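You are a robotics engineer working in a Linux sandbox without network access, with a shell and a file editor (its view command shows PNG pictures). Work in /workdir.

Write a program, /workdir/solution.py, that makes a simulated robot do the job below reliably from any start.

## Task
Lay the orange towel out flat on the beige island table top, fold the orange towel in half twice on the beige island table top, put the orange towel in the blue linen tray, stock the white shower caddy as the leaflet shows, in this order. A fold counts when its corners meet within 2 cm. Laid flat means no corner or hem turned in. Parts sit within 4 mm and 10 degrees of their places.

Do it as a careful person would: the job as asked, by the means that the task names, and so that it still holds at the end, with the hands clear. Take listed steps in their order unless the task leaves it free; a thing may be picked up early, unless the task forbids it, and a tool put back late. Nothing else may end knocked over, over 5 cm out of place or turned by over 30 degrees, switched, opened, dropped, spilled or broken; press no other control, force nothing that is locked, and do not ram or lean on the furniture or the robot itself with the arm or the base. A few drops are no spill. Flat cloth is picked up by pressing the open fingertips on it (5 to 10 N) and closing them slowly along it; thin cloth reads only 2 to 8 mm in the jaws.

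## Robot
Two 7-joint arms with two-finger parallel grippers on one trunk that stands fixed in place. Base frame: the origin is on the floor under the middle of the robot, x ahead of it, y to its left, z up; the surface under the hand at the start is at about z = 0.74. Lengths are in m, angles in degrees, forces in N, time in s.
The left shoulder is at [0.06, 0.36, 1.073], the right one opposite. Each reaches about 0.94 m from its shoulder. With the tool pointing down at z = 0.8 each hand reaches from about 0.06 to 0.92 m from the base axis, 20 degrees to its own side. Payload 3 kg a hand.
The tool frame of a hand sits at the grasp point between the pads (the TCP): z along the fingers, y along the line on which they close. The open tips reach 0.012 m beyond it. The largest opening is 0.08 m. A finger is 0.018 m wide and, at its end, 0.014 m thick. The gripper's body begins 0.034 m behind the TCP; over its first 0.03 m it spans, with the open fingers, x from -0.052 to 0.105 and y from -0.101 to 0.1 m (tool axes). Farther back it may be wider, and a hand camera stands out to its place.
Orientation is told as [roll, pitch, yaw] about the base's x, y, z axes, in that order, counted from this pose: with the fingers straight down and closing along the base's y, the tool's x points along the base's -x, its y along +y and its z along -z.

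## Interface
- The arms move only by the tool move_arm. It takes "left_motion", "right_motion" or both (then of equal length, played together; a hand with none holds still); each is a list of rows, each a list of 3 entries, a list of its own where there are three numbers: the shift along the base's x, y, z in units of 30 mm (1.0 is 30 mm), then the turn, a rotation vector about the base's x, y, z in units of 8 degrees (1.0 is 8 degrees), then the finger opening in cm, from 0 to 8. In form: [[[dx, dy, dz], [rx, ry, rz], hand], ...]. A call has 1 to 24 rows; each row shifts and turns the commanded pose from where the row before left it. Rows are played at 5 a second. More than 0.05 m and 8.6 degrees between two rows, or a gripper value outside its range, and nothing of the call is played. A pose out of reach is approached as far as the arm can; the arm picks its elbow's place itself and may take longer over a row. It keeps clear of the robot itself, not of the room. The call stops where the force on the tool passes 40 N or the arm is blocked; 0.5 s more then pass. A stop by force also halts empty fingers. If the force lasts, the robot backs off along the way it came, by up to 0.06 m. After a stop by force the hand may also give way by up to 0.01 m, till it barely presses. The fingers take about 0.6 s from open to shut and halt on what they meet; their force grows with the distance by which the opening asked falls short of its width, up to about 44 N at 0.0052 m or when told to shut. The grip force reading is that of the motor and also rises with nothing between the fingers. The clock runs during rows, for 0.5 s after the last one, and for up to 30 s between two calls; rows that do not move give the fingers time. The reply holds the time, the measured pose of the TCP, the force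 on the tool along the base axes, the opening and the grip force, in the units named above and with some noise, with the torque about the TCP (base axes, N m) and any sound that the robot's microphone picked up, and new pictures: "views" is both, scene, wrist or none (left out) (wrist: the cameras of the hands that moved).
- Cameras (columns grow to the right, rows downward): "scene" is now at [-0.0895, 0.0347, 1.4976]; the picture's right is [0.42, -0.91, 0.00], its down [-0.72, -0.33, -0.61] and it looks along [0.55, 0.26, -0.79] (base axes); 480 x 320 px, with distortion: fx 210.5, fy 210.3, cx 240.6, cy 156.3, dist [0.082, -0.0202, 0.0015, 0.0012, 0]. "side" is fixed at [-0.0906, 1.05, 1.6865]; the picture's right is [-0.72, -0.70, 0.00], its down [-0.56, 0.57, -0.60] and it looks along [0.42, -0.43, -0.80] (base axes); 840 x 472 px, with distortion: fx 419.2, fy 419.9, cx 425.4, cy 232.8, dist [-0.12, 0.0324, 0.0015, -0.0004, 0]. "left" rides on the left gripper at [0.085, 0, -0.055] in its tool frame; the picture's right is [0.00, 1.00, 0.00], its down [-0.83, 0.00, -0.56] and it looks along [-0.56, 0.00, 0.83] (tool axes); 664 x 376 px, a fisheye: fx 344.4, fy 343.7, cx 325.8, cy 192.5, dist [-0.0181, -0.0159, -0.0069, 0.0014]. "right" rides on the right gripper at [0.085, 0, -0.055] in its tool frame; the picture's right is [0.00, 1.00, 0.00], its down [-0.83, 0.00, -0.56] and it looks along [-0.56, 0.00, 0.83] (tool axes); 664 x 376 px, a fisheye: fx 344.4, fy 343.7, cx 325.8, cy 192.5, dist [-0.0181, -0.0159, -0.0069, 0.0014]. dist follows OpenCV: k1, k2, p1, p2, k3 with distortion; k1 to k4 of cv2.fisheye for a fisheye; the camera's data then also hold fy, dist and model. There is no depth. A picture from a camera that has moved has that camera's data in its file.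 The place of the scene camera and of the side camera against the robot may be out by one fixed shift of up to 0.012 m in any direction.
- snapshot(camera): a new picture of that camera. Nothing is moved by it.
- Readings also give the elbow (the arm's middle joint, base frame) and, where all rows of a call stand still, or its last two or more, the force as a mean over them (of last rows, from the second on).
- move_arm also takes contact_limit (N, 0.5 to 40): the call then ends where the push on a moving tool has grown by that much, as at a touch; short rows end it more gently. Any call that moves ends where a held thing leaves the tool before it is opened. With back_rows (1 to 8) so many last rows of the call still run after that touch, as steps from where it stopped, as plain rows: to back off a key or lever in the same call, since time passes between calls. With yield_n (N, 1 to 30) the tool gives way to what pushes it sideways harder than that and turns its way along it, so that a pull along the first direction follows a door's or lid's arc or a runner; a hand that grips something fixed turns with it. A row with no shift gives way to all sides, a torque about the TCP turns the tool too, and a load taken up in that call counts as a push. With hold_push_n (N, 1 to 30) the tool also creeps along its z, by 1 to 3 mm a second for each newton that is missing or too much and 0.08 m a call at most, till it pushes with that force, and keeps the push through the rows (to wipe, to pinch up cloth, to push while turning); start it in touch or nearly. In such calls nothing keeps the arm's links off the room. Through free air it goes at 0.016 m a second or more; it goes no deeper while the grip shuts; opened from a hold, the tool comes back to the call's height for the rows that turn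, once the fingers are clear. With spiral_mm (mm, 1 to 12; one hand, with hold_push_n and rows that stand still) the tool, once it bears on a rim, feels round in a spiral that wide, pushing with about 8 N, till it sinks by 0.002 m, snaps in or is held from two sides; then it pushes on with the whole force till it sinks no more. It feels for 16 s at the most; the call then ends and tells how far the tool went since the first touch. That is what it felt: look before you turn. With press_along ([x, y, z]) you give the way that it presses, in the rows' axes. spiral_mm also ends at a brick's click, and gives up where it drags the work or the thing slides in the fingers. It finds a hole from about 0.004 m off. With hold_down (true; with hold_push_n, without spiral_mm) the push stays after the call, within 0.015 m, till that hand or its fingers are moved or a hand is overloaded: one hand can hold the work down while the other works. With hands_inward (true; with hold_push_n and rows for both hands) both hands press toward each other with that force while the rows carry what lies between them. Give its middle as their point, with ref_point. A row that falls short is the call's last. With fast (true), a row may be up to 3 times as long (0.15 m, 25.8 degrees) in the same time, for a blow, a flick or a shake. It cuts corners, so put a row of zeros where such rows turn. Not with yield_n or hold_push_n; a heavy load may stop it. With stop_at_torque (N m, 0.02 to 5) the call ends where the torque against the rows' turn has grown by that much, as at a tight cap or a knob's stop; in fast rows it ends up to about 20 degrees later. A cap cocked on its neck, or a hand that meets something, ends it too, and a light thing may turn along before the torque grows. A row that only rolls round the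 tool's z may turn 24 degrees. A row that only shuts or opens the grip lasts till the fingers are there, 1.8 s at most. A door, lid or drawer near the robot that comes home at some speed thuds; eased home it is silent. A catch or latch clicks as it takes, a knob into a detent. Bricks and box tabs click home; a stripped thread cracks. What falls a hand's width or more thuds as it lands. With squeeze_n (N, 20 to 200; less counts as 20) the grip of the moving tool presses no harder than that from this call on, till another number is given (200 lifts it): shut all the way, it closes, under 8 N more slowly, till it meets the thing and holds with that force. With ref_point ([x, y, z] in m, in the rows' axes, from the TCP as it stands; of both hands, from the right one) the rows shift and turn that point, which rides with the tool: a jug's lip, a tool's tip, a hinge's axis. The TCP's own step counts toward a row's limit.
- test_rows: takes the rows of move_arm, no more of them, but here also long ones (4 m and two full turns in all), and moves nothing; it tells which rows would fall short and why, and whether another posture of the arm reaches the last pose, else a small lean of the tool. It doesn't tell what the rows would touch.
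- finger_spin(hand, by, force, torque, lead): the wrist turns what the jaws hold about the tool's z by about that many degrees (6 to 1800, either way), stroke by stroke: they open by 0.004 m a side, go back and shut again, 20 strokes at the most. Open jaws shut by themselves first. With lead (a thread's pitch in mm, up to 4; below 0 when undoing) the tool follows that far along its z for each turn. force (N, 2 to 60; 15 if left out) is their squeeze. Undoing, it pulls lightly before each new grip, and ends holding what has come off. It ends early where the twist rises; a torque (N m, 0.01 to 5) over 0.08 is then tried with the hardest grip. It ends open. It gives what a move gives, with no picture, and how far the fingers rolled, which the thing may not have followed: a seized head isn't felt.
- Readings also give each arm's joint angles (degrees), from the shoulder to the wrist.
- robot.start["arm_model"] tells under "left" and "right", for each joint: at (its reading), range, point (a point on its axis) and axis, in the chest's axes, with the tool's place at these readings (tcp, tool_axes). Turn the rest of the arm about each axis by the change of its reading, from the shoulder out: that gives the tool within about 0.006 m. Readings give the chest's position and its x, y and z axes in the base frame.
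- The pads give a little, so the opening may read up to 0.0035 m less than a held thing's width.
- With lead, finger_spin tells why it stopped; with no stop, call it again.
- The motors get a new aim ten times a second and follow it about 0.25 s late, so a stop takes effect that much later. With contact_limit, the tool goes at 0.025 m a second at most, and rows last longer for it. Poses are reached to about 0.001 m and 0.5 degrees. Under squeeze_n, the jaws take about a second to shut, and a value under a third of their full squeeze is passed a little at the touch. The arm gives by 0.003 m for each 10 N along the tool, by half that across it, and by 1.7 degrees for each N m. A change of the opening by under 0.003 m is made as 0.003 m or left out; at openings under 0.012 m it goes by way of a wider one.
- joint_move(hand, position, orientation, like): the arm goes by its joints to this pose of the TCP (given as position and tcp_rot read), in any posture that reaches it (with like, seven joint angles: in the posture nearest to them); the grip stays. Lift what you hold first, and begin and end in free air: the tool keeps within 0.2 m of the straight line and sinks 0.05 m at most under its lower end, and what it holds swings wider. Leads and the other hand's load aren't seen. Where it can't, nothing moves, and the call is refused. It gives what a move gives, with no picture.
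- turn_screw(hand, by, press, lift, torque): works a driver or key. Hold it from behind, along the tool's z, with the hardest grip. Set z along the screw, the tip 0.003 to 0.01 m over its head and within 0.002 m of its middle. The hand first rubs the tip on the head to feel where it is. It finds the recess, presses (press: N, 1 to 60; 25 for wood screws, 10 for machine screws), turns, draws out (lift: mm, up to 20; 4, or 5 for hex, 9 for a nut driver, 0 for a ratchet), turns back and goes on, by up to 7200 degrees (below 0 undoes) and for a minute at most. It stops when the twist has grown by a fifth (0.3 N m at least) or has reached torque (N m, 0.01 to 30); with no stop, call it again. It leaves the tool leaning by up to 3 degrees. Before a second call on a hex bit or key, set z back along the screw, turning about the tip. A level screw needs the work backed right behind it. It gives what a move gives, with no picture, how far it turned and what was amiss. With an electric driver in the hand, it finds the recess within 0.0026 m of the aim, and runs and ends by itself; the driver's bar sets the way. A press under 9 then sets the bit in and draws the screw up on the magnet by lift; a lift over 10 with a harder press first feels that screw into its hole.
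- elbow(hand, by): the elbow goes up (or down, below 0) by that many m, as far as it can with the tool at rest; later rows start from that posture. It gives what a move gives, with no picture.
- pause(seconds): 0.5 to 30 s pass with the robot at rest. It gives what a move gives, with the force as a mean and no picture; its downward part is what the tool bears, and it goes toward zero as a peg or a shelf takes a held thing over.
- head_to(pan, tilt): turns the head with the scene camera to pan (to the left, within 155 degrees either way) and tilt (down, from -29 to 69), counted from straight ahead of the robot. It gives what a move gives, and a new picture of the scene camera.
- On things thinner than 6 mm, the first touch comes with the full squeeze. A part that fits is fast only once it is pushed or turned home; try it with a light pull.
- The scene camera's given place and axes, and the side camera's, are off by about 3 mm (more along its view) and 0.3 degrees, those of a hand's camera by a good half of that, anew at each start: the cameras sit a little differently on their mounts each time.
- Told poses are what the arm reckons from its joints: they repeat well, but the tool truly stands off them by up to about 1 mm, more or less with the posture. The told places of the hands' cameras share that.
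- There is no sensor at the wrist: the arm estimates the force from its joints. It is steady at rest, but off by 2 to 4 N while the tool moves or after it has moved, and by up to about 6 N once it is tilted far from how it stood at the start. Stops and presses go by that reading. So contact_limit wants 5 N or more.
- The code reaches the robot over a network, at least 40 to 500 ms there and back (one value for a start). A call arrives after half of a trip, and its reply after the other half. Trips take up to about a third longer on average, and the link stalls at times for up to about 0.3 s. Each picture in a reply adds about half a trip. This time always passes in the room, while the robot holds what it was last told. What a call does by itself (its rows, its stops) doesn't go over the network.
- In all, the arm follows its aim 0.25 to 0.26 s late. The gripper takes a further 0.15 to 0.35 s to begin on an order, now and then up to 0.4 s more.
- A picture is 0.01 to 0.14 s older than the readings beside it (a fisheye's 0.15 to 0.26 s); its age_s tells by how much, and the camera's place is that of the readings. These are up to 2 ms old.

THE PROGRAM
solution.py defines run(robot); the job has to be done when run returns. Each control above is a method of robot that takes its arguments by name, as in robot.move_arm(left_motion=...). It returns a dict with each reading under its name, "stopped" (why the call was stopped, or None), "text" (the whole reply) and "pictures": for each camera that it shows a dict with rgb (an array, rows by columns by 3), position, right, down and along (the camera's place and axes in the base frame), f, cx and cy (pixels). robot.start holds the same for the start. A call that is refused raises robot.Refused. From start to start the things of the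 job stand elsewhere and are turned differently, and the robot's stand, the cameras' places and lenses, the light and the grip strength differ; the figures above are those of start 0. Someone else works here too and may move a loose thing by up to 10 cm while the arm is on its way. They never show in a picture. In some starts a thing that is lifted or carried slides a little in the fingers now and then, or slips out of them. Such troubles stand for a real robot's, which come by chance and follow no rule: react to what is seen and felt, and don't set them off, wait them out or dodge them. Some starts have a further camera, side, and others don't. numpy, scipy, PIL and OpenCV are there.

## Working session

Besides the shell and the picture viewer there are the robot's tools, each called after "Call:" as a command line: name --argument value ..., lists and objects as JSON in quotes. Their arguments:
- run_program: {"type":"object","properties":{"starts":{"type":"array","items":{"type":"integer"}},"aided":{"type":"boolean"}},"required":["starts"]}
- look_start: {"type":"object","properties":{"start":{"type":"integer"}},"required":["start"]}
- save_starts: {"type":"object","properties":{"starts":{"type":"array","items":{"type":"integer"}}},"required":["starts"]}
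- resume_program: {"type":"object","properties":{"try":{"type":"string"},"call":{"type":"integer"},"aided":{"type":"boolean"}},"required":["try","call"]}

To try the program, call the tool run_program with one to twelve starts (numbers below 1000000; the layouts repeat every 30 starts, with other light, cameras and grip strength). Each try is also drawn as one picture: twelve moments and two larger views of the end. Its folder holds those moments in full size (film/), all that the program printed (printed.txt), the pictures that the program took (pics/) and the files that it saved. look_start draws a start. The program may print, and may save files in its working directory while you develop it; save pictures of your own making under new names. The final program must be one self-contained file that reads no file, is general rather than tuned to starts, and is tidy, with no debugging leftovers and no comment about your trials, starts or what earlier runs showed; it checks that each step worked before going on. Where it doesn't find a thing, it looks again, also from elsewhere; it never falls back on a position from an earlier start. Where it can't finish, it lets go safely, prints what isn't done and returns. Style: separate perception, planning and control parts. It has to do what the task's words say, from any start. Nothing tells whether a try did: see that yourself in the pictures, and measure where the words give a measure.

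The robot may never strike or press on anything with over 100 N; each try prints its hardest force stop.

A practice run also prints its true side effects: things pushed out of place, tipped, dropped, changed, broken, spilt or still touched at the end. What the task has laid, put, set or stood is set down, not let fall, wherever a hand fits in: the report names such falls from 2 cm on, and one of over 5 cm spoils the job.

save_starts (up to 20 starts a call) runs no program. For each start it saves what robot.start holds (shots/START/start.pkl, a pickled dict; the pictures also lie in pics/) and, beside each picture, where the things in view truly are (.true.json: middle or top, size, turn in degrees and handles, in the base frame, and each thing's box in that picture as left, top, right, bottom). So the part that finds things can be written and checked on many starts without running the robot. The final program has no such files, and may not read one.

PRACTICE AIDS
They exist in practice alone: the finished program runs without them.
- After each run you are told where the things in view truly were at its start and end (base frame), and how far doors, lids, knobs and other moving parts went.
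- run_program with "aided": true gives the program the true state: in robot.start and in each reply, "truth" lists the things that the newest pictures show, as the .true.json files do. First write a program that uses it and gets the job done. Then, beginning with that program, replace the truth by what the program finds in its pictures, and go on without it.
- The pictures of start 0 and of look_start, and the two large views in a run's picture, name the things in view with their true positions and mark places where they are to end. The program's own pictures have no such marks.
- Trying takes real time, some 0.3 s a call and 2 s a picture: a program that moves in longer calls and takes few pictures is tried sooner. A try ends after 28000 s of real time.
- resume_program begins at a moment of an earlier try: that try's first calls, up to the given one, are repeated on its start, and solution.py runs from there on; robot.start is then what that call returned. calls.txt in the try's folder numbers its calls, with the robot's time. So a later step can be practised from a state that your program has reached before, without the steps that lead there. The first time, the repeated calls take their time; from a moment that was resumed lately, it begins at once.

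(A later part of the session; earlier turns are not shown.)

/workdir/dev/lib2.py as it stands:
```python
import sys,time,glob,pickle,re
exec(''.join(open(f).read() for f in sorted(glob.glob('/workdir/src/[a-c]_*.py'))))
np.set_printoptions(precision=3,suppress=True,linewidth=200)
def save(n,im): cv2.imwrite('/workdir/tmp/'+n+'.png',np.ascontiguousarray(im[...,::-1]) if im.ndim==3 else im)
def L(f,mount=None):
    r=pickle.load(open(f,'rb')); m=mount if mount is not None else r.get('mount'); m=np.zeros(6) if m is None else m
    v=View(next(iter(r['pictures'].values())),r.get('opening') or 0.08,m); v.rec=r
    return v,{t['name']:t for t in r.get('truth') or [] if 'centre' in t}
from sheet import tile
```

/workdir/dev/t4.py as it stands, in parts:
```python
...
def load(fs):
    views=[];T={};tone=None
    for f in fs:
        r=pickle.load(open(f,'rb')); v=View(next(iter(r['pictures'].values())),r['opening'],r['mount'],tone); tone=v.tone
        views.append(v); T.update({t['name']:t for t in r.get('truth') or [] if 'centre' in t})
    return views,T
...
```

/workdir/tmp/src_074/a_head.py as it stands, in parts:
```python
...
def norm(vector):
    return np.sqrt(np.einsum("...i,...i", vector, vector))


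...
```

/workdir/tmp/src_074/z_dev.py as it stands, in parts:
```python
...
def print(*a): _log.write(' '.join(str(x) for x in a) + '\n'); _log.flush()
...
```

```bash
cd /workdir; cat > dev/gf.py <<'E'
import glob,pickle,sys,numpy as np
for d in sorted(sum((glob.glob(f'/workdir/runs/{p}') for p in sys.argv[1:]),[])):
    v={'left':[], 'right':[]}
    for f in sorted(glob.glob(d+'/snap_*take_lowest*.pkl'))[:8]:
        r=pickle.load(open(f,'rb'))['reading']
        for h in v:
            if r[h+'_opening']<0.02: v[h].append((r[h+'_gripper_force'],r[h+'_opening']))
    print(d[-13:],{h:np.round(np.median(x,0),4).tolist() if x else None for h,x in v.items()})
E
python dev/gf.py '076*' '077*' '078*'; ls runs | tail -50 | tr '\n' ' '; ls runs/078_start1022 | grep -v snap_ ; grep -n "> fold.*layers=2" -A22 runs/078_start1022/log.txt | head -30 | cut -c1-330; cat dev/rs.py dev/r7.py dev/r8.py
```

```text
/076_start330 {'left': [16.2, 0.0045], 'right': [34.1, 0.0049]}
/076_start334 {'left': [22.25, 0.0066], 'right': [28.85, 0.0031]}
/076_start336 {'left': [30.9, 0.0065], 'right': [5.2, 0.0065]}
/076_start339 {'left': [31.7, 0.0076], 'right': [19.75, 0.0051]}
/076_start340 {'left': [20.25, 0.0069], 'right': [18.5, 0.0061]}
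/076_start342 {'left': [25.25, 0.0077], 'right': [7.0, 0.0048]}
/076_start345 {'left': [11.95, 0.0067], 'right': [28.65, 0.0038]}
/076_start348 {'left': [28.8, 0.0032], 'right': [22.7, 0.006]}
/076_start351 {'left': [24.45, 0.0086], 'right': [15.1, 0.0048]}
/076_start352 {'left': [36.0, 0.0043], 'right': None}
/076_start357 {'left': [36.95, 0.004], 'right': None}
/076_start359 {'left': [27.6, 0.0053], 'right': [24.15, 0.0047]}
/077_start361 {'left': [41.0, 0.0039], 'right': [29.3, 0.006]}
/077_start362 {'left': [22.05, 0.004], 'right': [37.75, 0.0028]}
/077_start367 {'left': [18.9, 0.0067], 'right': [20.7, 0.01]}
/077_start373 {'left': [17.85, 0.0072], 'right': [37.05, 0.0039]}
/077_start377 {'left': [3.15, 0.0055], 'right': None}
/077_start380 {'left': [40.8, 0.0036], 'right': [40.9, 0.0036]}
/077_start382 {'left': [41.85, 0.0043], 'right': None}
/077_start383 {'left': [9.8, 0.0047], 'right': None}
/077_start384 {'left': [42.85, 0.0038], 'right': [42.75, 0.0032]}
/077_start385 {'left': [34.2, 0.004], 'right': None}
/077_start386 {'left': [33.05, 0.0042], 'right': [35.15, 0.0044]}
/077_start389 {'left': [28.8, 0.0048], 'right': [9.05, 0.0073]}
078_start1020 {'left': [31.85, 0.0038], 'right': None}
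078_start1021 {'left': [43.7, 0.0044], 'right': [43.9, 0.0044]}
078_start1022 {'left': [26.8, 0.0064], 'right': [34.25, 0.0045]}
078_start1023 {'left': [38.4, 0.004], 'right': None}
078_start1024 {'left': [40.05, 0.0067], 'right': [43.65, 0.0033]}
078_start1025 {'left': [43.15, 0.0037], 'right': None}
078_start1026 {'left': [12.85, 0.0044], 'right': [30.0, 0.0032]}
078_start1027 {'left': [36.85, 0.0029], 'right': None}
078_start1028 {'left': [24.15, 0.0048], 'right': [3.9, 0.007]}
078_start1029 {'left': [30.05, 0.0041], 'right': None}
078_start1030 {'left': [12.45, 0.0044], 'right': None}
078_start1031 {'left': [44.45, 0.0039], 'right': [30.7, 0.003]}
074_start288 074_start289 075_start300 075_start304 075_start306 075_start309 075_start310 075_start312 075_start315 075_start316 075_start318 075_start320 075_start322 075_start327 076_start330 076_start334 076_start336 076_start339 076_start340 076_start342 076_start345 076_start348 076_start351 076_start352 076_start357 076_start359 077_start361 077_start362 077_start367 077_start373 077_start377 077_start380 077_start382 077_start383 077_start384 077_start385 077_start386 077_start389 078_start1020 078_start1021 078_start1022 078_start1023 078_start1024 078_start1025 078_start1026 078_start1027 078_start1028 078_start1029 078_start1030 078_start1031 calls.txt
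film
film.png
log.txt
pics
printed.txt
solution.py
498:> fold Rect(mid=[0.572 0.321] yaw=-2.4 size=[290.868 235.552] ext=[295.037 243.414] gaps=[7.983 3.747 2.452 0.379] bulge=6.9 whole=True) layers=2 aside=-0.0150 real=1298
499-> pinch {left: P([0.5746, 0.4111, 0.76] z=[-0.0, -0.07, -1.0] x=87.6), right: P([0.567, 0.2317, 0.76] z=[0.0, 0.07, -1.0] x=-92.4)} 2 real=1298
500-> pressing_height 2 real=1298
501-< pressing_height 0.7627
502-> pressing_height 2 real=1298
503-< pressing_height 0.7627
504-  245 t=460 m  l: [0.5747, 0.4106, 0.823] [0.0, -4.1, -92.4] F[-0.1, 1.4, 1.0] o=0.051 j=[21, 23, -25, 132, 28, 30, -120] r: [0.567, 0.2324, 0.8237] [-0.1, -4.2, 87.4] F[-2.5, -1.4, -0.2] o=0.0505 j=[57, 60, -12, 64, 16, 54, -46] 
505-  246 t=462 m  l: [0.574, 0.4115, 0.787] [-0.1, -4.1, -92.4] F[1.2, 2.1, 0.6] o=0.051 j=[19, 29, -23, 131, 34, 27, -124] r: [0.5673, 0.2311, 0.7866] [-0.1, -3.6, 87.9] F[-1.0, -1.2, -0.9] o=0.0505 j=[56, 64, -12, 62, 16, 53, -46] 
506-  247 t=463 m {'contact_limit': 12} l: [0.5739, 0.4107, 0.7629] [-0.1, -4.1, -92.4] F[0.9, 2.0, 1.3] o=0.051 j=[17, 32, -20, 129, 36, 25, -126] r: [0.5664, 0.2322, 0.7632] [0.2, -4.1, 87.4] F[-1.6, -1.3, 2.0] o=0.0505 j=[56, 67, -11, 60, 16, 52, -46] 
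507-  248 t=470 m {'hold_push_n': 18} l: [0.5763, 0.4107, 0.758] [0.4, -3.8, -92.4] F[-0.6, 3.8, 17.7] o=0.0085 j=[16, 33, -19, 129, 37, 24, -126] r: [0.5691, 0.2351, 0.7588] [-0.4, -4.7, 87.4] F[-1.1, -2.0, 18.0] o=0.0071 j=[56, 68, -11, 59, 16, 51, -46] 
508-> has_layers [left, right] 2 0.0004 real=1330
509-< has_layers False
510-  249 t=472 m {'hold_push_n': 18} l: [0.5772, 0.4104, 0.7579] [0.6, -3.7, -92.2] F[2.4, 2.0, 17.3] o=0.0489 j=[16, 33, -19, 129, 37, 24, -126] r: [0.5697, 0.2349, 0.7585] [-0.2, -4.4, 87.3] F[-1.2, 0.2, 18.3] o=0.0494 j=[55, 68, -11, 58, 16, 52, -45] 
511-    TEXT the left forearm leant on something, up to 5 N
512-  250 t=473 m  l: [0.5721, 0.4101, 0.7785] [-0.5, -3.9, -92.6] F[-0.6, 2.3, -1.7] o=0.0539 j=[18, 30, -21, 130, 33, 26, -124] r: [0.5643, 0.2301, 0.776] [0.2, -4.1, 87.8] F[-0.7, -0.8, -0.4] o=0.0545 j=[56, 64, -11, 63, 16, 51, -46] 
513-  251 t=475 m {'contact_limit': 12} l: [0.5741, 0.4115, 0.7627] [-0.2, -4.3, -92.7] F[1.5, 0.8, -0.1] o=0.0539 j=[16, 32, -19, 129, 35, 25, -126] r: [0.5668, 0.231, 0.7631] [0.0, -3.6, 87.8] F[-0.6, -2.0, -0.1] o=0.0545 j=[56, 67, -11, 60, 15, 52, -46] 
514-  252 t=478 m {'hold_push_n': 21} l: [0.5774, 0.4101, 0.7579] [0.3, -4.2, -92.3] F[3.1, -0.2, 20.0] o=0.0076 j=[15, 33, -18, 128, 36, 24, -126] r: [0.5692, 0.2355, 0.7584] [-0.3, -4.3, 87.6] F[-3.2, -2.3, 22.0] o=0.0073 j=[55, 68, -10, 58, 15, 52, -45] 
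515-> has_layers [left, right] 2 -0.0010 real=1363
516-< has_layers False
517-  253 t=481 m {'hold_push_n': 18} l: [0.5768, 0.4103, 0.7576] [0.3, -4.3, -92.5] F[0.1, 0.3, 19.8] o=0.0519 j=[15, 33, -18, 129, 36, 24, -126] r: [0.569, 0.2349, 0.7587] [-0.1, -4.2, 87.5] F[-1.9, -2.3, 17.9] o=0.0524 j=[55, 68, -10, 58, 15, 52, -45] 
518-  254 t=482 m  l: [0.5734, 0.4101, 0.7983] [-0.1, -4.4, -92.5] F[2.3, 1.7, -1.5] o=0.054 j=[18, 26, -21, 131, 31, 28, -122] r: [0.5669, 0.2319, 0.795] [0.4, -3.6, 87.4] F[-1.8, -0.3, -0.6] o=0.0545 j=[55, 63, -10, 62, 14, 54, -45] 
519-! pinch: the fingers did not get hold of the cloth
520-! fold: the fingers did not get hold of the cloth
--
716:> fold Rect(mid=[0.569 0.321] yaw=-2.6 size=[290.964 235.127] ext=[293.937 242.554] gaps=[5.161 1.68  3.052 0.332] bulge=6.0 whole=True) layers=2 aside=-0.0150 real=1840
717-> pinch {left: P([0.5719, 0.411, 0.76] z=[-0.0, -0.07, -1.0] x=87.4), right: P([0.5637, 0.232, 0.76] z=[0.0, 0.07, -1.0] x=-92.6)} 2 real=1840
718-> pressing_height 2 real=1840
719-< pressing_height 0.7627
720-> pressing_height 2 real=1840
721-< pressing_height 0.7627
class FakeRect: pass
def fake(mid, yaw, size, z=0.75):
    r = FakeRect(); r.middle = np.array([*mid, z]); r.yaw = yaw; r.size = np.array(size); r.rotation = turn(yaw * Z)
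    r.corners = r.middle + np.array([at_height(r.size / 2 * s, 0) for s in ((-1, -1), (1, -1), (1, 1), (-1, 1))]) @ r.rotation.T
    return r
def setup(robot):
    arms = Arms(robot); SPY[0].tag = 'setup'; arms.look(LEFT); T = SPY[0].truth
    tray = fake((0.49 + OFF[0], 0.015 + OFF[1]), 0.0, TRAY_SIZE, TRAY_RIM_Z)
    return arms, TowelWork(arms, Table(0.282 + OFF[0], tray))
def peek(tag, hand=RIGHT):
    old = SPY[0].tag; SPY[0].tag = 'p_' + tag; ARMS[0].look(hand); SPY[0].tag = old
    t = SPY[0].truth['orange towel']; c = np.array(t['own_corners']) * 1e3
    D = np.linalg.norm(c[:, None] - c, axis=2).max(); H = np.linalg.norm((c[:, None] - c)[..., :2], axis=2).max(); m = c[2:].mean(0) * (1, 1, 0) + Z * 740; c = c[[0, 3, 2, 1]] - m
    print('PEEK', tag, f'3d={D:.0f} 2d={H:.0f} at', m[:2].round(), 'dx', c[:, 0].round(), 'dy', c[:, 1].round(), 'z', c[:, 2].round(), 'top', t['top_z'])
OFF = P.get('off', (0, 0))
def scene(tag):
    old = SPY[0].tag; SPY[0].tag = 'p_scene' ; SPY[0].snapshot(camera='scene'); SPY[0].tag = old
def trial(robot):
    arms, w = setup(robot); tray = w.table.tray
    stack = Rectangle(Outline(arms.look(LEFT), 'orange', 0.752)); print(brief(stack)); peek('start', LEFT)
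    hem = P['end'] == 'hem'; H = RIGHT if hem else LEFT; O = OTHER[H]
    if hem:
        w.slide(stack.middle, stack.middle + Y * 0.06, 90, layers=4)
        stack = Rectangle(w.look(stack.middle + Y * 0.06, 0.38, 0.752)); peek('slid', LEFT)
    arms.travel({O: w.table.rest(O) if hem else eased(RIGHT, np.array([0.4, -0.4, 1.05]), 45)})
    out = stack.rotation[:, 1] * (-1 if hem else 1); yaw = heading(out)
    edge = stack.middle + out * stack.size[1] / 2 + stack.rotation[:, 0] * P.get('side', 0)
    def held(toe, head, pitch, opening):
        """toe: inner tip corner of the finger that stands on the cloth"""
        o = toward(head); lean = turn(np.cross(Z, o) * pitch)
        R = min((tool(head + 90), tool(head - 90)), key=lambda R: twist(H, (toe, R))) if flip is None else tool(head + flip)
        return toe + lean @ (o * opening / 2 + Z * 0.012), lean @ R
    flip = P['flip']
    toe = at_height(edge - out * P['d'], TABLE_Z + 0.017); op = P.get('op', 0.08); p0, p1 = P['pitch']
    first = held(toe, yaw, p0, op)
    arms.travel({H: raised(first, 0.05)}, height=0.88, grip=op); arms.follow(H, raised(first, 0.015)); arms.follow(H, first, contact_limit=12)
    arms.fingers([H], [op] * 4, hold_push_n=P['push']); peek('down', H)
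    now = arms.pose(H); shift = now[0] - first[0]; print('shift', shift * 1e3)
    ops = np.linspace(op, 0.018, 15)[1:]; pit = np.interp(ops, (0.035, op), (p1, p0))
    poses = [held(toe + shift, yaw, p, o) for p, o in zip(pit, ops)]
    arms.grips[H] = SHUT
    arms._play({H: arms._rows(H, poses + poses[-1:] * 2, [*ops, 0, 0])}, hold_push_n=P['push']); peek('pinch', H)
    L = stack.size[1] - P['d']; o = arms.opening(H)
    arms.follow(H, *(held(at_height(toe - out * b, z), yaw, p, o) for b, z, p in ((0, 0.79, p1), (0.02, 0.87, 0), (0.02, 0.95, 0), (0.0, 1.0, 0))), step=0.025, within=0.1); peek('hang', H); scene('hang')
    head = tray.yaw + P['head']; o2 = toward(head)
    def tr(a, z, p): return held(at_height(tray.middle + o2 * a + np.cross(Z, o2) * P.get("side", 0), z), head, p, o)
    path = P['path']
    arms.follow(H, tr(path[0][0], 1.0, path[0][2]), step=0.03); arms.wait(H, 3); peek('over', H); scene('over')
    arms.follow(H, *(tr(*p) for p in path), step=0.015); peek('drawn', H); scene('drawn')
    if P['rel']:
        arms.fingers([H], [SHUT] * 2, hold_push_n=P['rel'])
        arms.open_aside(H, P['wide'], o2 * (P['wide'] - o) / 2 * P.get('aside', 1), hold_push_n=P['rel'])
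    else: arms.fingers([H], [P['wide']] * 3)
    peek('open', H)
    w.release([H], [P['wide']])
    arms.travel({LEFT: w.table.rest(LEFT)})
    arms.look_from(RIGHT, viewpoint(RIGHT, tray.middle, 90, 0.36), grip=OPEN); peek('end', RIGHT)
OFF = P.get('off', (0, 0))
def trial(robot):
    arms, w = setup(robot)
    for k, v in P.items(): setattr(TowelWork, k, v)
    stack = Rectangle(Outline(arms.look(LEFT), 'orange', 0.752)); peek('start', LEFT)
    ga = Arms.grip_along
    def g(self, *a, **k):
        r = ga(self, *a, **k); peek('grip', RIGHT); return r
    Arms.grip_along = g
    try: w.put_in_tray(stack)
    finally: peek('end', RIGHT)
```

```bash
cd /workdir; cat dev/oh3.py dev/folds3.py; python dev/folds3.py '075*' '076*' '077*' 2>&1 | tail -70 | cut -c1-220; cat runs/078_start1022/printed.txt | head; diff runs/077_start361/solution.py runs/078_start1022/solution.py
```

```text
import sys; sys.path.insert(0,'/workdir/dev')
from lib2 import *
for l in open('/workdir/tmp/oh.txt'):
    m=re.match(r'(\d+)_(\d+) (\d+) 4 oh=(\S+) D=(\S+) D3=\S+ (\[\[.*?\]\])',l)
    if not m or float(m[4])>10.2: continue
    view,t=L(glob.glob(f'/workdir/runs/{m[1]}_start{m[2]}/snap_{int(m[3]):03d}_*')[0]); stack=Rectangle(Outline(view,'orange',TABLE_Z+0.01))
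    step = 0.0005
    grid = lattice(np.arange(-0.015, 0.036, step), np.arange(0.014, 0.034, 0.002), [0.004])[:, :, 0]
    points = carried(grid, (stack.corners[0], stack.rotation))
    rim = (view.sample(view.mask("orange"), points).mean(1) > 0.5).argmax()
    shade = np.log(view.sample(view.grey, points).mean(1) + 10)
    ch = ndimage.gaussian_filter1d(shade, 2, order=1)[rim:]
    loc=eval(m[6])
    print(m[1],m[2],m[3],'oh',m[4],'true',loc[3][0]-loc[2][0],'D',m[5],' '.join(f'{x*1000:4.0f}' for x in ch[2:30:2]))
import sys,glob,re,pickle,numpy as np
np.set_printoptions(precision=0,suppress=True,linewidth=200)
for run in sys.argv[1:]:
  for d in sorted(glob.glob(f'/workdir/runs/{run}_*'),key=lambda d:int(d.split('start')[1])):
    L=open(d+'/log.txt').read().split('\n'); cur=None; tr=None; pin=None; prev=''
    for l in L:
        m=re.match(r'> (fold|turn_quarter|put_in_tray)',l)
        if m: cur=m.group(1)[:4]+('2' if 'layers=2' in l else ''); pin=None; before=tr
        if 'hold_push_n' in l and cur=='fold2' and pin is None:
            pin=[np.array(eval(re.search(h+r': (\[.*?\])',prev)[1]))*1e3 for h in 'lr']; yaw=eval(re.search(r'r: \[.*?\] (\[.*?\])',prev)[1])[2]-90
            op=re.findall(r'o=0\.(\d+)',l)
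        if re.match(r'\s+\d+ t=',l): prev=l
        m=re.search(r'snap \w+ \w+ (\[\[.*\]\]) ([\d.]+) ([\d.]+)',l)
        if m: tr=np.array(eval(m.group(1)))*1000
        if re.match(r'[<!] measure',l) and cur=='fold2' and pin:
            t=tr[np.argsort(tr[:,2])]; c=t[1:3].mean(0); o=np.argsort(before[:,2]); s=''
            for nm,pair in (('low',o[:2]),('top',o[2:])):
                a,b=sorted(before[pair][:,:2],key=lambda p:p[0]); u=(b-a)/np.linalg.norm(b-a); v=np.array([-u[1],u[0]]); m=(a+b)/2
                s+=f'{nm}: len {np.linalg.norm(b-a):.0f} R {(pin[1][:2]-m)@u:.1f},{(pin[1][:2]-m)@v:.0f} L {(pin[0][:2]-m)@u:.1f} dyaw {yaw-np.degrees(np.arctan2(u[1],u[0])):.1f} | '
            print(d.split('/')[-1][:3],d.split('start')[1],s,'dx',t[:,0]-c[0],op)
075 304 low: len 290 R -0.6,21 L -5.4 dyaw 1.7 | top: len 292 R -3.1,22 L -3.6 dyaw 0.3 |  dx [-7.  9. -9.  3.] ['0083', '0083']
075 306 low: len 291 R -1.9,21 L -4.4 dyaw 1.0 | top: len 291 R -2.8,24 L -4.1 dyaw 0.6 |  dx [12.  3. -3. 12.] ['0099', '0104']
075 310 low: len 291 R 0.1,19 L -1.8 dyaw 0.1 | top: len 291 R -0.0,22 L -1.9 dyaw 0.1 |  dx [13.  3. -3. 12.] ['0094', '0098']
075 315 low: len 294 R -1.6,21 L -5.5 dyaw 1.2 | top: len 293 R -0.0,23 L -2.1 dyaw 0.6 |  dx [14.  4. -4. 10.] ['0086', '0111']
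075 316 low: len 292 R -2.4,20 L -3.9 dyaw 0.2 | top: len 292 R -2.0,23 L -2.2 dyaw -0.2 |  dx [10.  2. -2. 10.] ['0088', '0101']
075 318 low: len 292 R -0.9,21 L -2.7 dyaw 1.1 | top: len 290 R -1.9,24 L -3.2 dyaw 1.0 |  dx [11.  3. -3. 10.] ['0105', '0119']
075 320 low: len 290 R -1.5,22 L -1.8 dyaw 0.9 | top: len 291 R -0.1,25 L -0.4 dyaw 0.9 |  dx [20.  2. -2.  8.] ['0086', '0104']
077 361 low: len 293 R 1.2,23 L -2.6 dyaw 0.5 | top: len 293 R 3.5,25 L -1.6 dyaw 0.9 |  dx [-13.  17. -17.  -9.] ['007', '009']
077 362 low: len 291 R -2.1,21 L -3.8 dyaw 0.8 | top: len 291 R -2.1,24 L -2.5 dyaw 0.5 |  dx [11.  2. -2.  6.] ['0088', '0101']
Traceback (most recent call last):
  File "/workdir/dev/folds3.py", line 10, in <module>
    pin=[np.array(eval(re.search(h+r': (\[.*?\])',prev)[1]))*1e3 for h in 'lr']; yaw=eval(re.search(r'r: \[.*?\] (\[.*?\])',prev)[1])[2]-90
                       ~~~~~~~~~~~~~~~~~~~~~~~~~~~~~~~~^^^
TypeError: 'NoneType' object is not subscriptable
476,477c476,477
<     changes = np.abs(ndimage.gaussian_filter1d(shade, 2, order=1))[rim + 12:]
<     return (changes.argmax() + 12) * step if changes.max(initial=0) > 0.005 else 0.0
---
>     rises = ndimage.gaussian_filter1d(shade, 2, order=1)[rim + 8:]
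>     return (rises.argmax() + 8) * step if rises.max(initial=0) > 0.005 else 0.0
669c669
<     if misfit < 0.35:
---
>     if misfit < 0.35 and (is_upright(pose, 45) or not item.round):  # one view tells too little of a lying bottle's tilt
982c982
<     return poses(min(itertools.product(np.arange(-20, 56, 5), (3, 9, 15), (3, 9, 15)), key=cost))
---
>     return poses(min(itertools.product(np.arange(-20, 56, 5), (4, 9, 15), (4, 9, 15)), key=cost))
1239c1239
<         """The things, the table, the board, the towel, the tray, and the room behind the caddy where the leaflet stands."""
---
>         """The things, table, board, towel and tray, the leaflet behind the caddy, and the furniture beside the table."""
1240a1241
>         end = (self.spots[0][:, 1] + self.spots[1])[self.spots[1] > 0].max(initial=self.caddy[0][1] + 0.2)
1244c1245,1246
<                 Solid((self.caddy[0][0] + 0.7, table.lane, TABLE_Z), (0.5, 2, 0.22))]
---
>                 Solid((self.caddy[0][0] + 0.7, table.lane, TABLE_Z), (0.5, 2, 0.22)),
>                 Solid((table.edge + 0.69, end + 0.565, TABLE_Z), (0.5, 0.5, 0.42))]
1520a1523
>     PATIENCE = 2200  # s on the clock, after which no fresh start is made
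1525a1529
>     CREASES = {1: (0.001, 0.25), 2: (0.001, 0.0)}  # by layers: the shift and turn that allow for the cloth's thickness
1533c1537
<         for attempt in range(7):
---
>         for attempt in range(12):
1581a1586,1588
>             if jolted and layers == 1:  # the fingertips straddle the cloth and bear on the bare table
>                 arms.move({hand: raised(arms.pose(hand), 0.0015) for hand in hands}, grip=opening)
>                 jolted = arms.fingers(hands, [SHUT] * 2)
1662c1669
<         for attempt in range(14):
---
>         for attempt in range(25):
1669a1677,1678
>                 if self.arms.reading["time"] > self.PATIENCE:
>                     break
1821,1822c1830,1832
<         middle = sheet.middle
<         self.pinch(along_crease(at_height(middle, 0.76), gap, yaw=sheet.yaw), layers)
---
>         shift, skew = self.CREASES[layers]
>         middle, yaw = sheet.middle - toward(sheet.yaw) * shift, sheet.yaw + skew
>         self.pinch(along_crease(at_height(middle, 0.76), gap, yaw=yaw), layers)
1829c1839
<         arms.move(along_crease(at_height(middle, 0.85), gap, yaw=sheet.yaw), crease(middle[0] - self.table.edge, top, 0),
---
>         arms.move(along_crease(at_height(middle, 0.85), gap, yaw=yaw), crease(middle[0] - self.table.edge, top, 0),
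1840c1850
<         return self.measure(spot(half / 2 + 0.085, aside, 0), size, 2 * layers)
---
>         return self.measure(spot(half / 2 + 0.085, aside, 0), size, 2 * layers, corners=layers == 2)
1848c1858
<     def measure(self, near, size, layers, slack=0.008):
---
>     def measure(self, near, size, layers, slack=0.008, corners=False):
1851c1861
<         if layers == 4 and not 0.0062 < overhang(outline.view, sheet) < 0.0147:
---
>         if corners and not 0.0047 < overhang(outline.view, sheet) < 0.0147:
1900c1910
<         if arms.opening(RIGHT) > 0.025 or not self.has_layers([RIGHT], 4, 0.0022):
---
>         if arms.opening(RIGHT) > 0.025 or not self.has_layers([RIGHT], 4, 0.0025):
2256a2267
> spyfn('overhang', lambda r, *a: f'{r*1000:.1f}')
2258d2268
< LIMIT=[1e9]
2261c2271
<     if SPY[0].last['time'] > LIMIT[0]: LIMIT[0] = 1e9; raise Enough()
---
>     if SPY[0].last['time'] > 2600: raise Enough()
2264,2276d2273
< _do = TowelWork.do
< def tdo(self):
<     LIMIT[0] = 860
<     try: return _do(self)
<     except Enough:
<         self.gather(); raise Trouble('GUARD towel')
< TowelWork.do = tdo
< _cdo = CaddyWork.do
< def cdo(self):
<     LIMIT[0] = 1200
<     try: return _cdo(self)
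<     except Enough: raise Trouble('GUARD caddy')
< CaddyWork.do = cdo
```

```bash
cd /workdir; cat > dev/folds4.py <<'E'
import sys,glob,re,pickle,numpy as np
np.set_printoptions(precision=0,suppress=True,linewidth=200)
def arr(s): return np.array([float(x) for x in re.findall(r'-?[\d.]+',s)])
for run in sys.argv[1:]:
  for d in sorted(glob.glob(f'/workdir/runs/{run}_*'),key=lambda d:int(d.split('start')[1])):
    L=open(d+'/log.txt').read().split('\n'); cur=None; tr=None; pin=None; prev=''
    for l in L:
        m=re.match(r'> (fold|turn_quarter|put_in_tray|lay_flat)',l)
        if m: cur=m.group(1)[:4]+('2' if 'layers=2' in l else ''); pin=None; before=tr
        if 'hold_push_n' in l and cur=='fold2' and pin is None:
            pin=[arr(re.search(h+r': (\[.*?\])',prev)[1])*1e3 for h in 'lr']; yaw=arr(re.search(r'r: \[.*?\] (\[.*?\])',prev)[1])[2]-90
            op=re.findall(r'o=0\.(\d+)',l)
        if re.match(r'\s+\d+ t=',l): prev=l
        m=re.search(r'snap \w+ \w+ (\[\[.*\]\]) ([\d.]+) ([\d.]+)',l)
        if m: tr=np.array(eval(m.group(1)))*1000
        if re.match(r'[<!] measure|! pinch',l) and cur=='fold2' and pin and before is not None:
            o=np.argsort(before[:,2]); s=''
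            for nm,pair in (('low',o[:2]),('top',o[2:])):
                ia,ib=sorted(pair,key=lambda i:before[i][0]); a,b=before[ia][:2],before[ib][:2]; u=(b-a)/np.linalg.norm(b-a); v=np.array([-u[1],u[0]]); m=(a+b)/2
                s+=f'{nm}: R {(pin[1][:2]-m)@u:4.1f},{(pin[1][:2]-m)@v:.0f} L {(pin[0][:2]-m)@u:4.1f} | '
                if nm=='low': low=(ia,ib)
                else: top=(ia,ib)
            t=tr[[top[1],low[1],low[0],top[0]]]; c=t[1:3].mean(0)
            D=np.linalg.norm((t[:,None]-t)[...,:2],axis=2).max()
            print(d.split('/')[-1][:3],d.split('start')[1],s,'dx',t[:,0]-c[0],'dy',t[:,1]-c[1],f'D={D:.0f}',op,l[:12]); cur=None
E
python dev/folds4.py 072 073 074 075 076 077 | cut -c1-200; grep -h "= overhang" runs/078*/log.txt | cut -c1-16 | tr '\n' ' '
```

```text
072 241 low: R -4.0,22 L -4.8 | top: R -0.7,22 L  0.9 |  dx [12.  2. -2. 10.] dy [ 2. -4.  4. -4.] D=15 ['0086', '0096'] < measure Re
072 242 low: R -0.9,24 L -3.4 | top: R  0.5,28 L -2.0 |  dx [12.  2. -2. 12.] dy [-2. -2.  2. -8.] D=17 ['01', '01'] < measure Re
072 244 low: R -2.4,23 L -3.9 | top: R -3.8,27 L -4.1 |  dx [11.  0.  0. 10.] dy [ 4. -0.  0. -4.] D=12 ['0103', '0075'] < measure Re
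072 247 low: R  2.8,5 L 11.6 | top: R -3.3,26 L -13.3 |  dx [ 136.  156. -156. -128.] dy [-32.   4.  -4. -10.] D=311 ['0078', '0075'] ! pinch: the
072 248 low: R  0.7,23 L -1.6 | top: R -0.6,25 L -0.4 |  dx [13.  3. -3. 16.] dy [ 4. -2.  2. -4.] D=20 ['0086', '0096'] < measure Re
072 250 low: R -3.8,22 L -6.7 | top: R -1.9,25 L -4.1 |  dx [10.  2. -2. 10.] dy [ 4. -0.  0. -6.] D=13 ['0109', '0103'] < measure Re
072 263 low: R -2.1,22 L -5.7 | top: R -1.6,24 L -4.6 |  dx [11.  3. -3.  7.] dy [ 4. -4.  4. -2.] D=14 ['0094', '007'] < measure Re
072 263 low: R -0.7,21 L -3.3 | top: R  1.6,23 L -1.6 |  dx [16.  2. -2. 12.] dy [-4. -1.  1. -7.] D=19 ['0077', '0088'] < measure Re
072 266 low: R -6.5,22 L -4.3 | top: R  9.7,16 L -2.9 |  dx [30.  2. -2.  0.] dy [-4. -1.  1.  9.] D=33 ['0148', '0148'] < measure Re
074 273 low: R -0.8,21 L -3.5 | top: R -0.8,25 L -2.9 |  dx [12.  3. -3. 10.] dy [ 2. -2.  2. -5.] D=15 ['0092', '0119'] < measure Re
074 275 low: R -3.5,21 L -5.9 | top: R -1.5,25 L -2.6 |  dx [12.  2. -2. 10.] dy [-4. -4.  4. -2.] D=17 ['0086', '0105'] < measure Re
074 279 low: R -1.2,24 L -4.2 | top: R -0.2,27 L -2.5 |  dx [13.  2. -2. 12.] dy [-2. -2.  2. -4.] D=16 ['0088', '0114'] < measure Re
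074 281 low: R -3.1,18 L -9.2 | top: R -1.7,23 L -5.2 |  dx [12.  2. -2. 10.] dy [ 0. -2.  2. -6.] D=16 ['0089', '0103'] < measure Re
074 284 low: R -4.6,25 L -5.2 | top: R -2.8,27 L -4.0 |  dx [14.  3. -3. 17.] dy [-8. -2.  2. -4.] D=21 ['0081', '0092'] ! measure: t
074 288 low: R -3.0,18 L -5.5 | top: R -2.5,20 L -3.1 |  dx [15.  3. -3.  9.] dy [ 2. -2.  2. -4.] D=18 ['0092', '0109'] < measure Re
074 289 low: R -2.5,22 L -2.9 | top: R -2.6,25 L -3.0 |  dx [12.  4. -4. 10.] dy [-1. -3.  3. -6.] D=17 ['0081', '0097'] < measure Re
075 304 low: R -0.6,21 L -5.4 | top: R -3.1,22 L -3.6 |  dx [17.  1. -1. 11.] dy [-0. -6.  6. -0.] D=19 ['0083', '0083'] < measure Re
075 306 low: R -1.9,21 L -4.4 | top: R -2.8,24 L -4.1 |  dx [12.  3. -3. 12.] dy [ 0. -3.  3. -5.] D=17 ['0099', '0104'] < measure Re
075 310 low: R  0.1,19 L -1.8 | top: R -0.0,22 L -1.9 |  dx [13.  3. -3. 12.] dy [-0. -2.  2. -8.] D=17 ['0094', '0098'] < measure Re
075 315 low: R -1.6,21 L -5.5 | top: R -0.0,23 L -2.1 |  dx [14.  4. -4. 10.] dy [-4. -4.  4. -2.] D=19 ['0086', '0111'] < measure Re
075 316 low: R -2.4,20 L -3.9 | top: R -2.0,23 L -2.2 |  dx [10.  2. -2. 10.] dy [ 2. -2.  2. -8.] D=16 ['0088', '0101'] < measure Re
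075 318 low: R -0.9,21 L -2.7 | top: R -1.9,24 L -3.2 |  dx [11.  3. -3. 10.] dy [ 2. -2.  2. -6.] D=15 ['0105', '0119'] < measure Re
075 320 low: R -1.5,22 L -1.8 | top: R -0.1,25 L -0.4 |  dx [20.  2. -2.  8.] dy [-4. -2.  2. -6.] D=23 ['0086', '0104'] < measure Re
077 361 low: R  1.2,23 L -2.6 | top: R  3.5,25 L -1.6 |  dx [32.  2. -2.  6.] dy [-8. -2.  2. -6.] D=36 ['007', '009'] ! measure: t
077 362 low: R -2.1,21 L -3.8 | top: R -2.1,24 L -2.5 |  dx [11.  2. -2.  6.] dy [ 1. -1.  1. -6.] D=13 ['0088', '0101'] < measure Re
077 373 low: R  0.0,24 L -0.6 | top: R -1.1,27 L -1.8 |  dx [14.  2. -2. 18.] dy [ 2. -0.  0. -6.] D=21 ['0086', '0097'] ! measure: t
077 373 low: R  0.8,26 L -0.9 | top: R -1.0,27 L -1.5 |  dx [12.  4. -4. 20.] dy [-4. -4.  4.  0.] D=23 ['0066', '0094'] ! measure: t
077 377 low: R -2.9,20 L -5.0 | top: R -1.1,23 L -3.2 |  dx [12.  3. -3. 10.] dy [ 3. -2.  2. -6.] D=15 ['0086', '0101'] < measure Re
077 380 low: R -1.0,23 L -3.6 | top: R  0.7,26 L -3.2 |  dx [14.  3. -3. 11.] dy [-2. -2.  2. -6.] D=17 ['0081', '0091'] < measure Re
077 380 low: R  5.3,24 L -0.7 | top: R -0.7,24 L -3.1 |  dx [ 154.  146. -146. -140.] dy [-5. -8.  8.  5.] D=300 ['0083', '0047'] ! pinch: the
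077 380 low: R -0.1,19 L -0.4 | top: R -0.0,24 L -2.3 |  dx [13.  3. -3. 11.] dy [ 0. -2.  2. -5.] D=16 ['0096', '0096'] < measure Re
077 382 low: R -0.0,21 L -1.8 | top: R -4.4,23 L -8.1 |  dx [10.  4. -4.  9.] dy [-2. -0.  0. -8.] D=16 ['0084', '0091'] < measure Re
077 383 low: R -1.1,21 L -4.3 | top: R -1.6,26 L -2.3 |  dx [11.  3. -3. 13.] dy [ 0. -2.  2. -8.] D=19 ['0096', '0109'] < measure Re
077 384 low: R  0.1,24 L -5.4 | top: R -3.0,27 L -4.8 |  dx [14.  2. -2. 12.] dy [-8. -6.  6. -0.] D=21 ['0081', '0061'] < measure Re
077 385 low: R -0.8,23 L -2.5 | top: R  0.2,26 L -1.5 |  dx [12.  0. -0. 10.] dy [ 4.  0.  0. -7.] D=13 ['0082', '008'] < measure Re
077 389 low: R -2.2,22 L -3.6 | top: R -2.1,24 L -1.6 |  dx [12.  2. -2.  8.] dy [-6. -4.  4. -4.] D=17 ['0069', '0105'] < measure Re
= overhang 13.0  = overhang 15.0  = overhang 16.0  = overhang 17.5  = overhang 16.0  = overhang 17.0  = overhang 12.0  = overhang 4.0 c = overhang 17.0  = overhang 11.0  = overhang 12.5  = overhang 14.0  = overhang 11.5  = overhang 14.0  = overhang 11.0  = overhang 11.0  = overhang 12.5  = overhang 12.0  = overhang 19.0  
```

```bash
cd /workdir; for r in $(seq -f %03g 40 71); do python dev/folds4.py $r 2>/dev/null; done | cut -c1-200; grep -l "def fold" runs/0[4-7]*/solution.py | awk -F'[/_]' '!s[$2]++' | while read f; do echo $f $(grep -h "half, gap = \|PINCHES = " $f | cut -c1-100); done
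```

```text
044 180 low: R -3.3,23 L -4.6 | top: R -5.3,26 L -6.0 |  dx [10.  2. -2. 18.] dy [-3. -2.  2. -2.] D=20 ['0095', '0134'] < measure Re
044 184 low: R -4.1,24 L -4.8 | top: R -3.0,25 L -4.6 |  dx [26.  0. -0. 26.] dy [-18.  -8.   8.  -0.] D=37 ['0091', '009'] < measure Re
044 193 low: R -4.8,24 L -7.7 | top: R -2.9,27 L -3.8 |  dx [10.  0. -0. 34.] dy [ -4.  -3.   3. -12.] D=37 ['0104', '0111'] < measure Re
044 197 low: R -1.2,23 L -3.6 | top: R -2.8,25 L -3.9 |  dx [11.  1. -1. 30.] dy [  1.   1.  -1. -13.] D=33 ['0084', '0106'] < measure Re
044 199 low: R -1.6,23 L -4.4 | top: R -2.4,26 L -3.9 |  dx [13.  2. -2. 30.] dy [ -7.  -4.   4. -13.] D=36 ['0093', '0096'] < measure Re
044 200 low: R -4.7,22 L -4.9 | top: R -2.6,25 L -3.5 |  dx [17.  1. -1. 21.] dy [-10.  -8.   8.  -6.] D=26 ['0108', '0099'] < measure Re
044 201 low: R -4.5,20 L -8.3 | top: R -3.1,22 L -4.8 |  dx [13.  2. -2. 27.] dy [-5. -5.  5. -9.] D=32 ['0091', '0083'] < measure Re
044 203 low: R -2.0,20 L -6.4 | top: R -1.5,23 L -5.4 |  dx [10.  2. -2. 24.] dy [-3. -6.  6. -6.] D=29 ['0107', '0092'] < measure Re
062 210 low: R -2.3,20 L -5.4 | top: R -2.3,23 L -4.1 |  dx [12.  2. -2.  9.] dy [ 2. -2.  2. -6.] D=14 ['0088', '011'] < measure Re
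062 216 low: R -4.4,21 L -8.0 | top: R -2.6,25 L -3.1 |  dx [12.  2. -2. 12.] dy [-0. -2.  2. -8.] D=17 ['0099', '0102'] < measure Re
062 219 low: R -0.5,22 L -3.3 | top: R  0.6,24 L -1.0 |  dx [12.  2. -2. 12.] dy [ 4. -0.  0. -6.] D=16 ['0097', '0109'] < measure Re
062 220 low: R  3.3,21 L  0.4 | top: R  4.3,24 L  2.6 |  dx [13.  3. -3. 11.] dy [ 2. -2.  2. -6.] D=16 ['009', '0097'] < measure Re
062 222 low: R  0.1,21 L -2.5 | top: R -1.7,24 L -1.8 |  dx [13.  3. -3.  5.] dy [ 4. -2.  2. -2.] D=16 ['0107', '0078'] < measure Re
062 225 low: R -2.8,24 L -6.1 | top: R -1.6,27 L -2.4 |  dx [12.  2. -2. 16.] dy [-2. -2.  2. -6.] D=20 ['01', '0105'] < measure Re
062 228 low: R -1.6,26 L -4.3 | top: R -0.9,30 L -1.8 |  dx [13.  1. -1. 23.] dy [ -2.   2.  -2. -10.] D=25 ['0084', '0092'] < measure Re
062 231 low: R -3.1,5 L  9.1 | top: R -7.5,25 L -13.2 |  dx [ 136.  157. -157. -131.] dy [-29.   5.  -5. -11.] D=314 ['006', '0046'] ! pinch: the
062 239 low: R -4.0,24 L -6.5 | top: R -2.1,25 L -4.6 |  dx [12.  2. -2. 12.] dy [-1. -2.  2. -2.] D=15 ['0084', '0095'] < measure Re
runs/040_start72/solution.py half, gap = sheet.size[0] / 2, max(0.178, sheet.size[1] - 0.056)
runs/041_start104/solution.py PINCHES = {1: (0.055, 8), 2: (0.065, 14), 4: (OPEN, 22)} # by layers: the opening and the push half, gap = sheet.size[0] / 2, max(0.178, sheet.size[1] - 0.056)
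runs/042_start112/solution.py PINCHES = {1: (0.055, 8), 2: (0.065, 14), 4: (OPEN, 22)} # by layers: the opening and the push half, gap = sheet.size[0] / 2, max(0.178, sheet.size[1] - 0.056)
runs/043_start123/solution.py PINCHES = {1: (0.055, 8), 2: (0.065, 14), 4: (OPEN, 22)} # by layers: the opening and the push half, gap = sheet.size[0] / 2, max(0.178, sheet.size[1] - 0.056)
runs/044_start180/solution.py PINCHES = {1: (0.055, 8), 2: (0.065, 14), 4: (OPEN, 22)} # by layers: the opening and the push half, gap = sheet.size[0] / 2, max(0.178, sheet.size[1] - 0.056)
runs/045_start180/solution.py PINCHES = {1: (0.055, 8), 2: (0.065, 14), 4: (OPEN, 22)} # by layers: the opening and the push half, gap = sheet.size[0] / 2, max(0.178, sheet.size[1] - 0.056) half, gap = sheet.size[0] / 2, max(0.178, sheet.size[1] - 0.056)
runs/046_start180/solution.py PINCHES = {1: (0.055, 8), 2: (0.065, 14), 4: (OPEN, 22)} # by layers: the opening and the push half, gap = sheet.size[0] / 2, max(0.178, sheet.size[1] - 0.056) half, gap = sheet.size[0] / 2, max(0.178, sheet.size[1] - 0.056)
runs/047_start180/solution.py PINCHES = {1: (0.055, 8), 2: (0.065, 14), 4: (OPEN, 22)} # by layers: the opening and the push half, gap = sheet.size[0] / 2, max(0.178, sheet.size[1] - 0.056) half, gap = sheet.size[0] / 2, max(0.178, sheet.size[1] - 0.056)
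runs/048_start180/solution.py PINCHES = {1: (0.055, 8), 2: (0.065, 14), 4: (OPEN, 22)} # by layers: the opening and the push half, gap = sheet.size[0] / 2, max(0.178, sheet.size[1] - 0.056) half, gap = sheet.size[0] / 2, max(0.178, sheet.size[1] - 0.056)
runs/049_start180/solution.py PINCHES = {1: (0.055, 8), 2: (0.065, 14), 4: (OPEN, 22)} # by layers: the opening and the push half, gap = sheet.size[0] / 2, max(0.178, sheet.size[1] - 0.056) half, gap = sheet.size[0] / 2, max(0.178, sheet.size[1] - 0.056)
runs/050_start180/solution.py PINCHES = {1: (0.055, 8), 2: (0.065, 14), 4: (OPEN, 22)} # by layers: the opening and the push half, gap = sheet.size[0] / 2, max(0.178, sheet.size[1] - 0.056) half, gap = sheet.size[0] / 2, max(0.178, sheet.size[1] - 0.056)
runs/051_start180/solution.py PINCHES = {1: (0.055, 8), 2: (0.065, 14), 4: (OPEN, 22)} # by layers: the opening and the push half, gap = sheet.size[0] / 2, max(0.178, sheet.size[1] - 0.056)
runs/052_start180/solution.py PINCHES = {1: (0.055, 8), 2: (0.065, 14), 4: (OPEN, 22)} # by layers: the opening and the push half, gap = sheet.size[0] / 2, max(0.178, sheet.size[1] - 0.056)
runs/053_start180/solution.py PINCHES = {1: (0.055, 8), 2: (0.065, 14), 4: (OPEN, 22)} # by layers: the opening and the push half, gap = sheet.size[0] / 2, max(0.178, sheet.size[1] - 0.056)
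runs/054_start180/solution.py PINCHES = {1: (0.055, 8), 2: (0.065, 14), 4: (OPEN, 22)} # by layers: the opening and the push half, gap = sheet.size[0] / 2, max(0.178, sheet.size[1] - 0.056)
runs/055_start180/solution.py PINCHES = {1: (0.055, 8), 2: (0.065, 14), 4: (OPEN, 22)} # by layers: the opening and the push half, gap = sheet.size[0] / 2, max(0.178, sheet.size[1] - 0.056)
runs/056_start180/solution.py PINCHES = {1: (0.055, 8), 2: (0.065, 14), 4: (OPEN, 22)} # by layers: the opening and the push half, gap = sheet.size[0] / 2, max(0.178, sheet.size[1] - 0.056)
runs/057_start180/solution.py PINCHES = {1: (0.055, 8), 2: (0.065, 14), 4: (OPEN, 22)} # by layers: the opening and the push half, gap = sheet.size[0] / 2, max(0.178, sheet.size[1] - 0.056)
runs/058_start180/solution.py PINCHES = {1: (0.055, 8), 2: (0.065, 14), 4: (OPEN, 22)} # by layers: the opening and the push half, gap = sheet.size[0] / 2, max(0.178, sheet.size[1] - 0.056)
runs/059_start180/solution.py PINCHES = {1: (0.055, 8), 2: (0.065, 14), 4: (OPEN, 22)} # by layers: the opening and the push half, gap = sheet.size[0] / 2, max(0.178, sheet.size[1] - 0.056)
runs/060_start180/solution.py PINCHES = {1: (0.055, 8), 2: (0.065, 14), 4: (OPEN, 22)} # by layers: the opening and the push half, gap = sheet.size[0] / 2, max(0.178, sheet.size[1] - 0.056)
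runs/061_start180/solution.py PINCHES = {1: (0.055, 8), 2: (0.065, 14), 4: (OPEN, 22)} # by layers: the opening and the push half, gap = sheet.size[0] / 2, max(0.178, sheet.size[1] - 0.056)
runs/062_start210/solution.py PINCHES = {1: (0.055, 8), 2: (0.051, 18), 4: (0.07, 20)} # by layers: the opening and the push half, gap = sheet.size[0] / 2, max(0.178, sheet.size[1] - 0.056)
runs/063_start180/solution.py PINCHES = {1: (0.055, 8), 2: (0.051, 18), 4: (0.07, 20)} # by layers: the opening and the push half, gap = sheet.size[0] / 2, max(0.178, sheet.size[1] - 0.056)
runs/064_start180/solution.py PINCHES = {1: (0.055, 8), 2: (0.051, 18), 4: (0.07, 20)} # by layers: the opening and the push half, gap = sheet.size[0] / 2, max(0.178, sheet.size[1] - 0.056)
runs/065_start180/solution.py PINCHES = {1: (0.055, 8), 2: (0.051, 18), 4: (0.07, 20)} # by layers: the opening and the push half, gap = sheet.size[0] / 2, max(0.178, sheet.size[1] - 0.056)
runs/066_start180/solution.py PINCHES = {1: (0.055, 8), 2: (0.051, 18), 4: (0.07, 20)} # by layers: the opening and the push half, gap = sheet.size[0] / 2, max(0.178, sheet.size[1] - 0.056)
runs/067_start180/solution.py PINCHES = {1: (0.055, 8), 2: (0.051, 18), 4: (0.07, 20)} # by layers: the opening and the push half, gap = sheet.size[0] / 2, max(0.178, sheet.size[1] - 0.056)
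runs/068_start180/solution.py PINCHES = {1: (0.055, 8), 2: (0.051, 18), 4: (0.07, 20)} # by layers: the opening and the push half, gap = sheet.size[0] / 2, max(0.178, sheet.size[1] - 0.056)
runs/069_start180/solution.py PINCHES = {1: (0.055, 8), 2: (0.051, 18), 4: (0.07, 20)} # by layers: the opening and the push half, gap = sheet.size[0] / 2, max(0.178, sheet.size[1] - 0.056)
runs/070_start180/solution.py PINCHES = {1: (0.055, 8), 2: (0.051, 18)} # by layers: the opening and the push in N half, gap = sheet.size[0] / 2, max(0.178, sheet.size[1] - 0.056)
runs/071_start180/solution.py PINCHES = {1: (0.055, 8), 2: (0.051, 18)} # by layers: the opening and the push in N half, gap = sheet.size[0] / 2, max(0.178, sheet.size[1] - 0.056)
runs/072_start241/solution.py PINCHES = {1: (0.055, 8), 2: (0.051, 18)} # by layers: the opening and the push in N half, gap = sheet.size[0] / 2, max(0.178, sheet.size[1] - 0.056)
runs/073_start263/solution.py PINCHES = {1: (0.055, 8), 2: (0.051, 18)} # by layers: the opening and the push in N half, gap = sheet.size[0] / 2, max(0.178, sheet.size[1] - 0.056)
runs/074_start270/solution.py PINCHES = {1: (0.055, 8), 2: (0.051, 18)} # by layers: the opening and the push in N half, gap = sheet.size[0] / 2, max(0.178, sheet.size[1] - 0.056)
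runs/075_start300/solution.py PINCHES = {1: (0.055, 8), 2: (0.051, 18)} # by layers: the opening and the push in N half, gap = sheet.size[0] / 2, max(0.178, sheet.size[1] - 0.056)
runs/076_start330/solution.py PINCHES = {1: (0.055, 8), 2: (0.051, 18)} # by layers: the opening and the push in N half, gap = sheet.size[0] / 2, max(0.178, sheet.size[1] - 0.056)
runs/077_start361/solution.py PINCHES = {1: (0.055, 8), 2: (0.051, 18)} # by layers: the opening and the push in N half, gap = sheet.size[0] / 2, max(0.178, sheet.size[1] - 0.056)
runs/078_start1020/solution.py PINCHES = {1: (0.055, 8), 2: (0.051, 18)} # by layers: the opening and the push in N half, gap = sheet.size[0] / 2, max(0.178, sheet.size[1] - 0.056)
```

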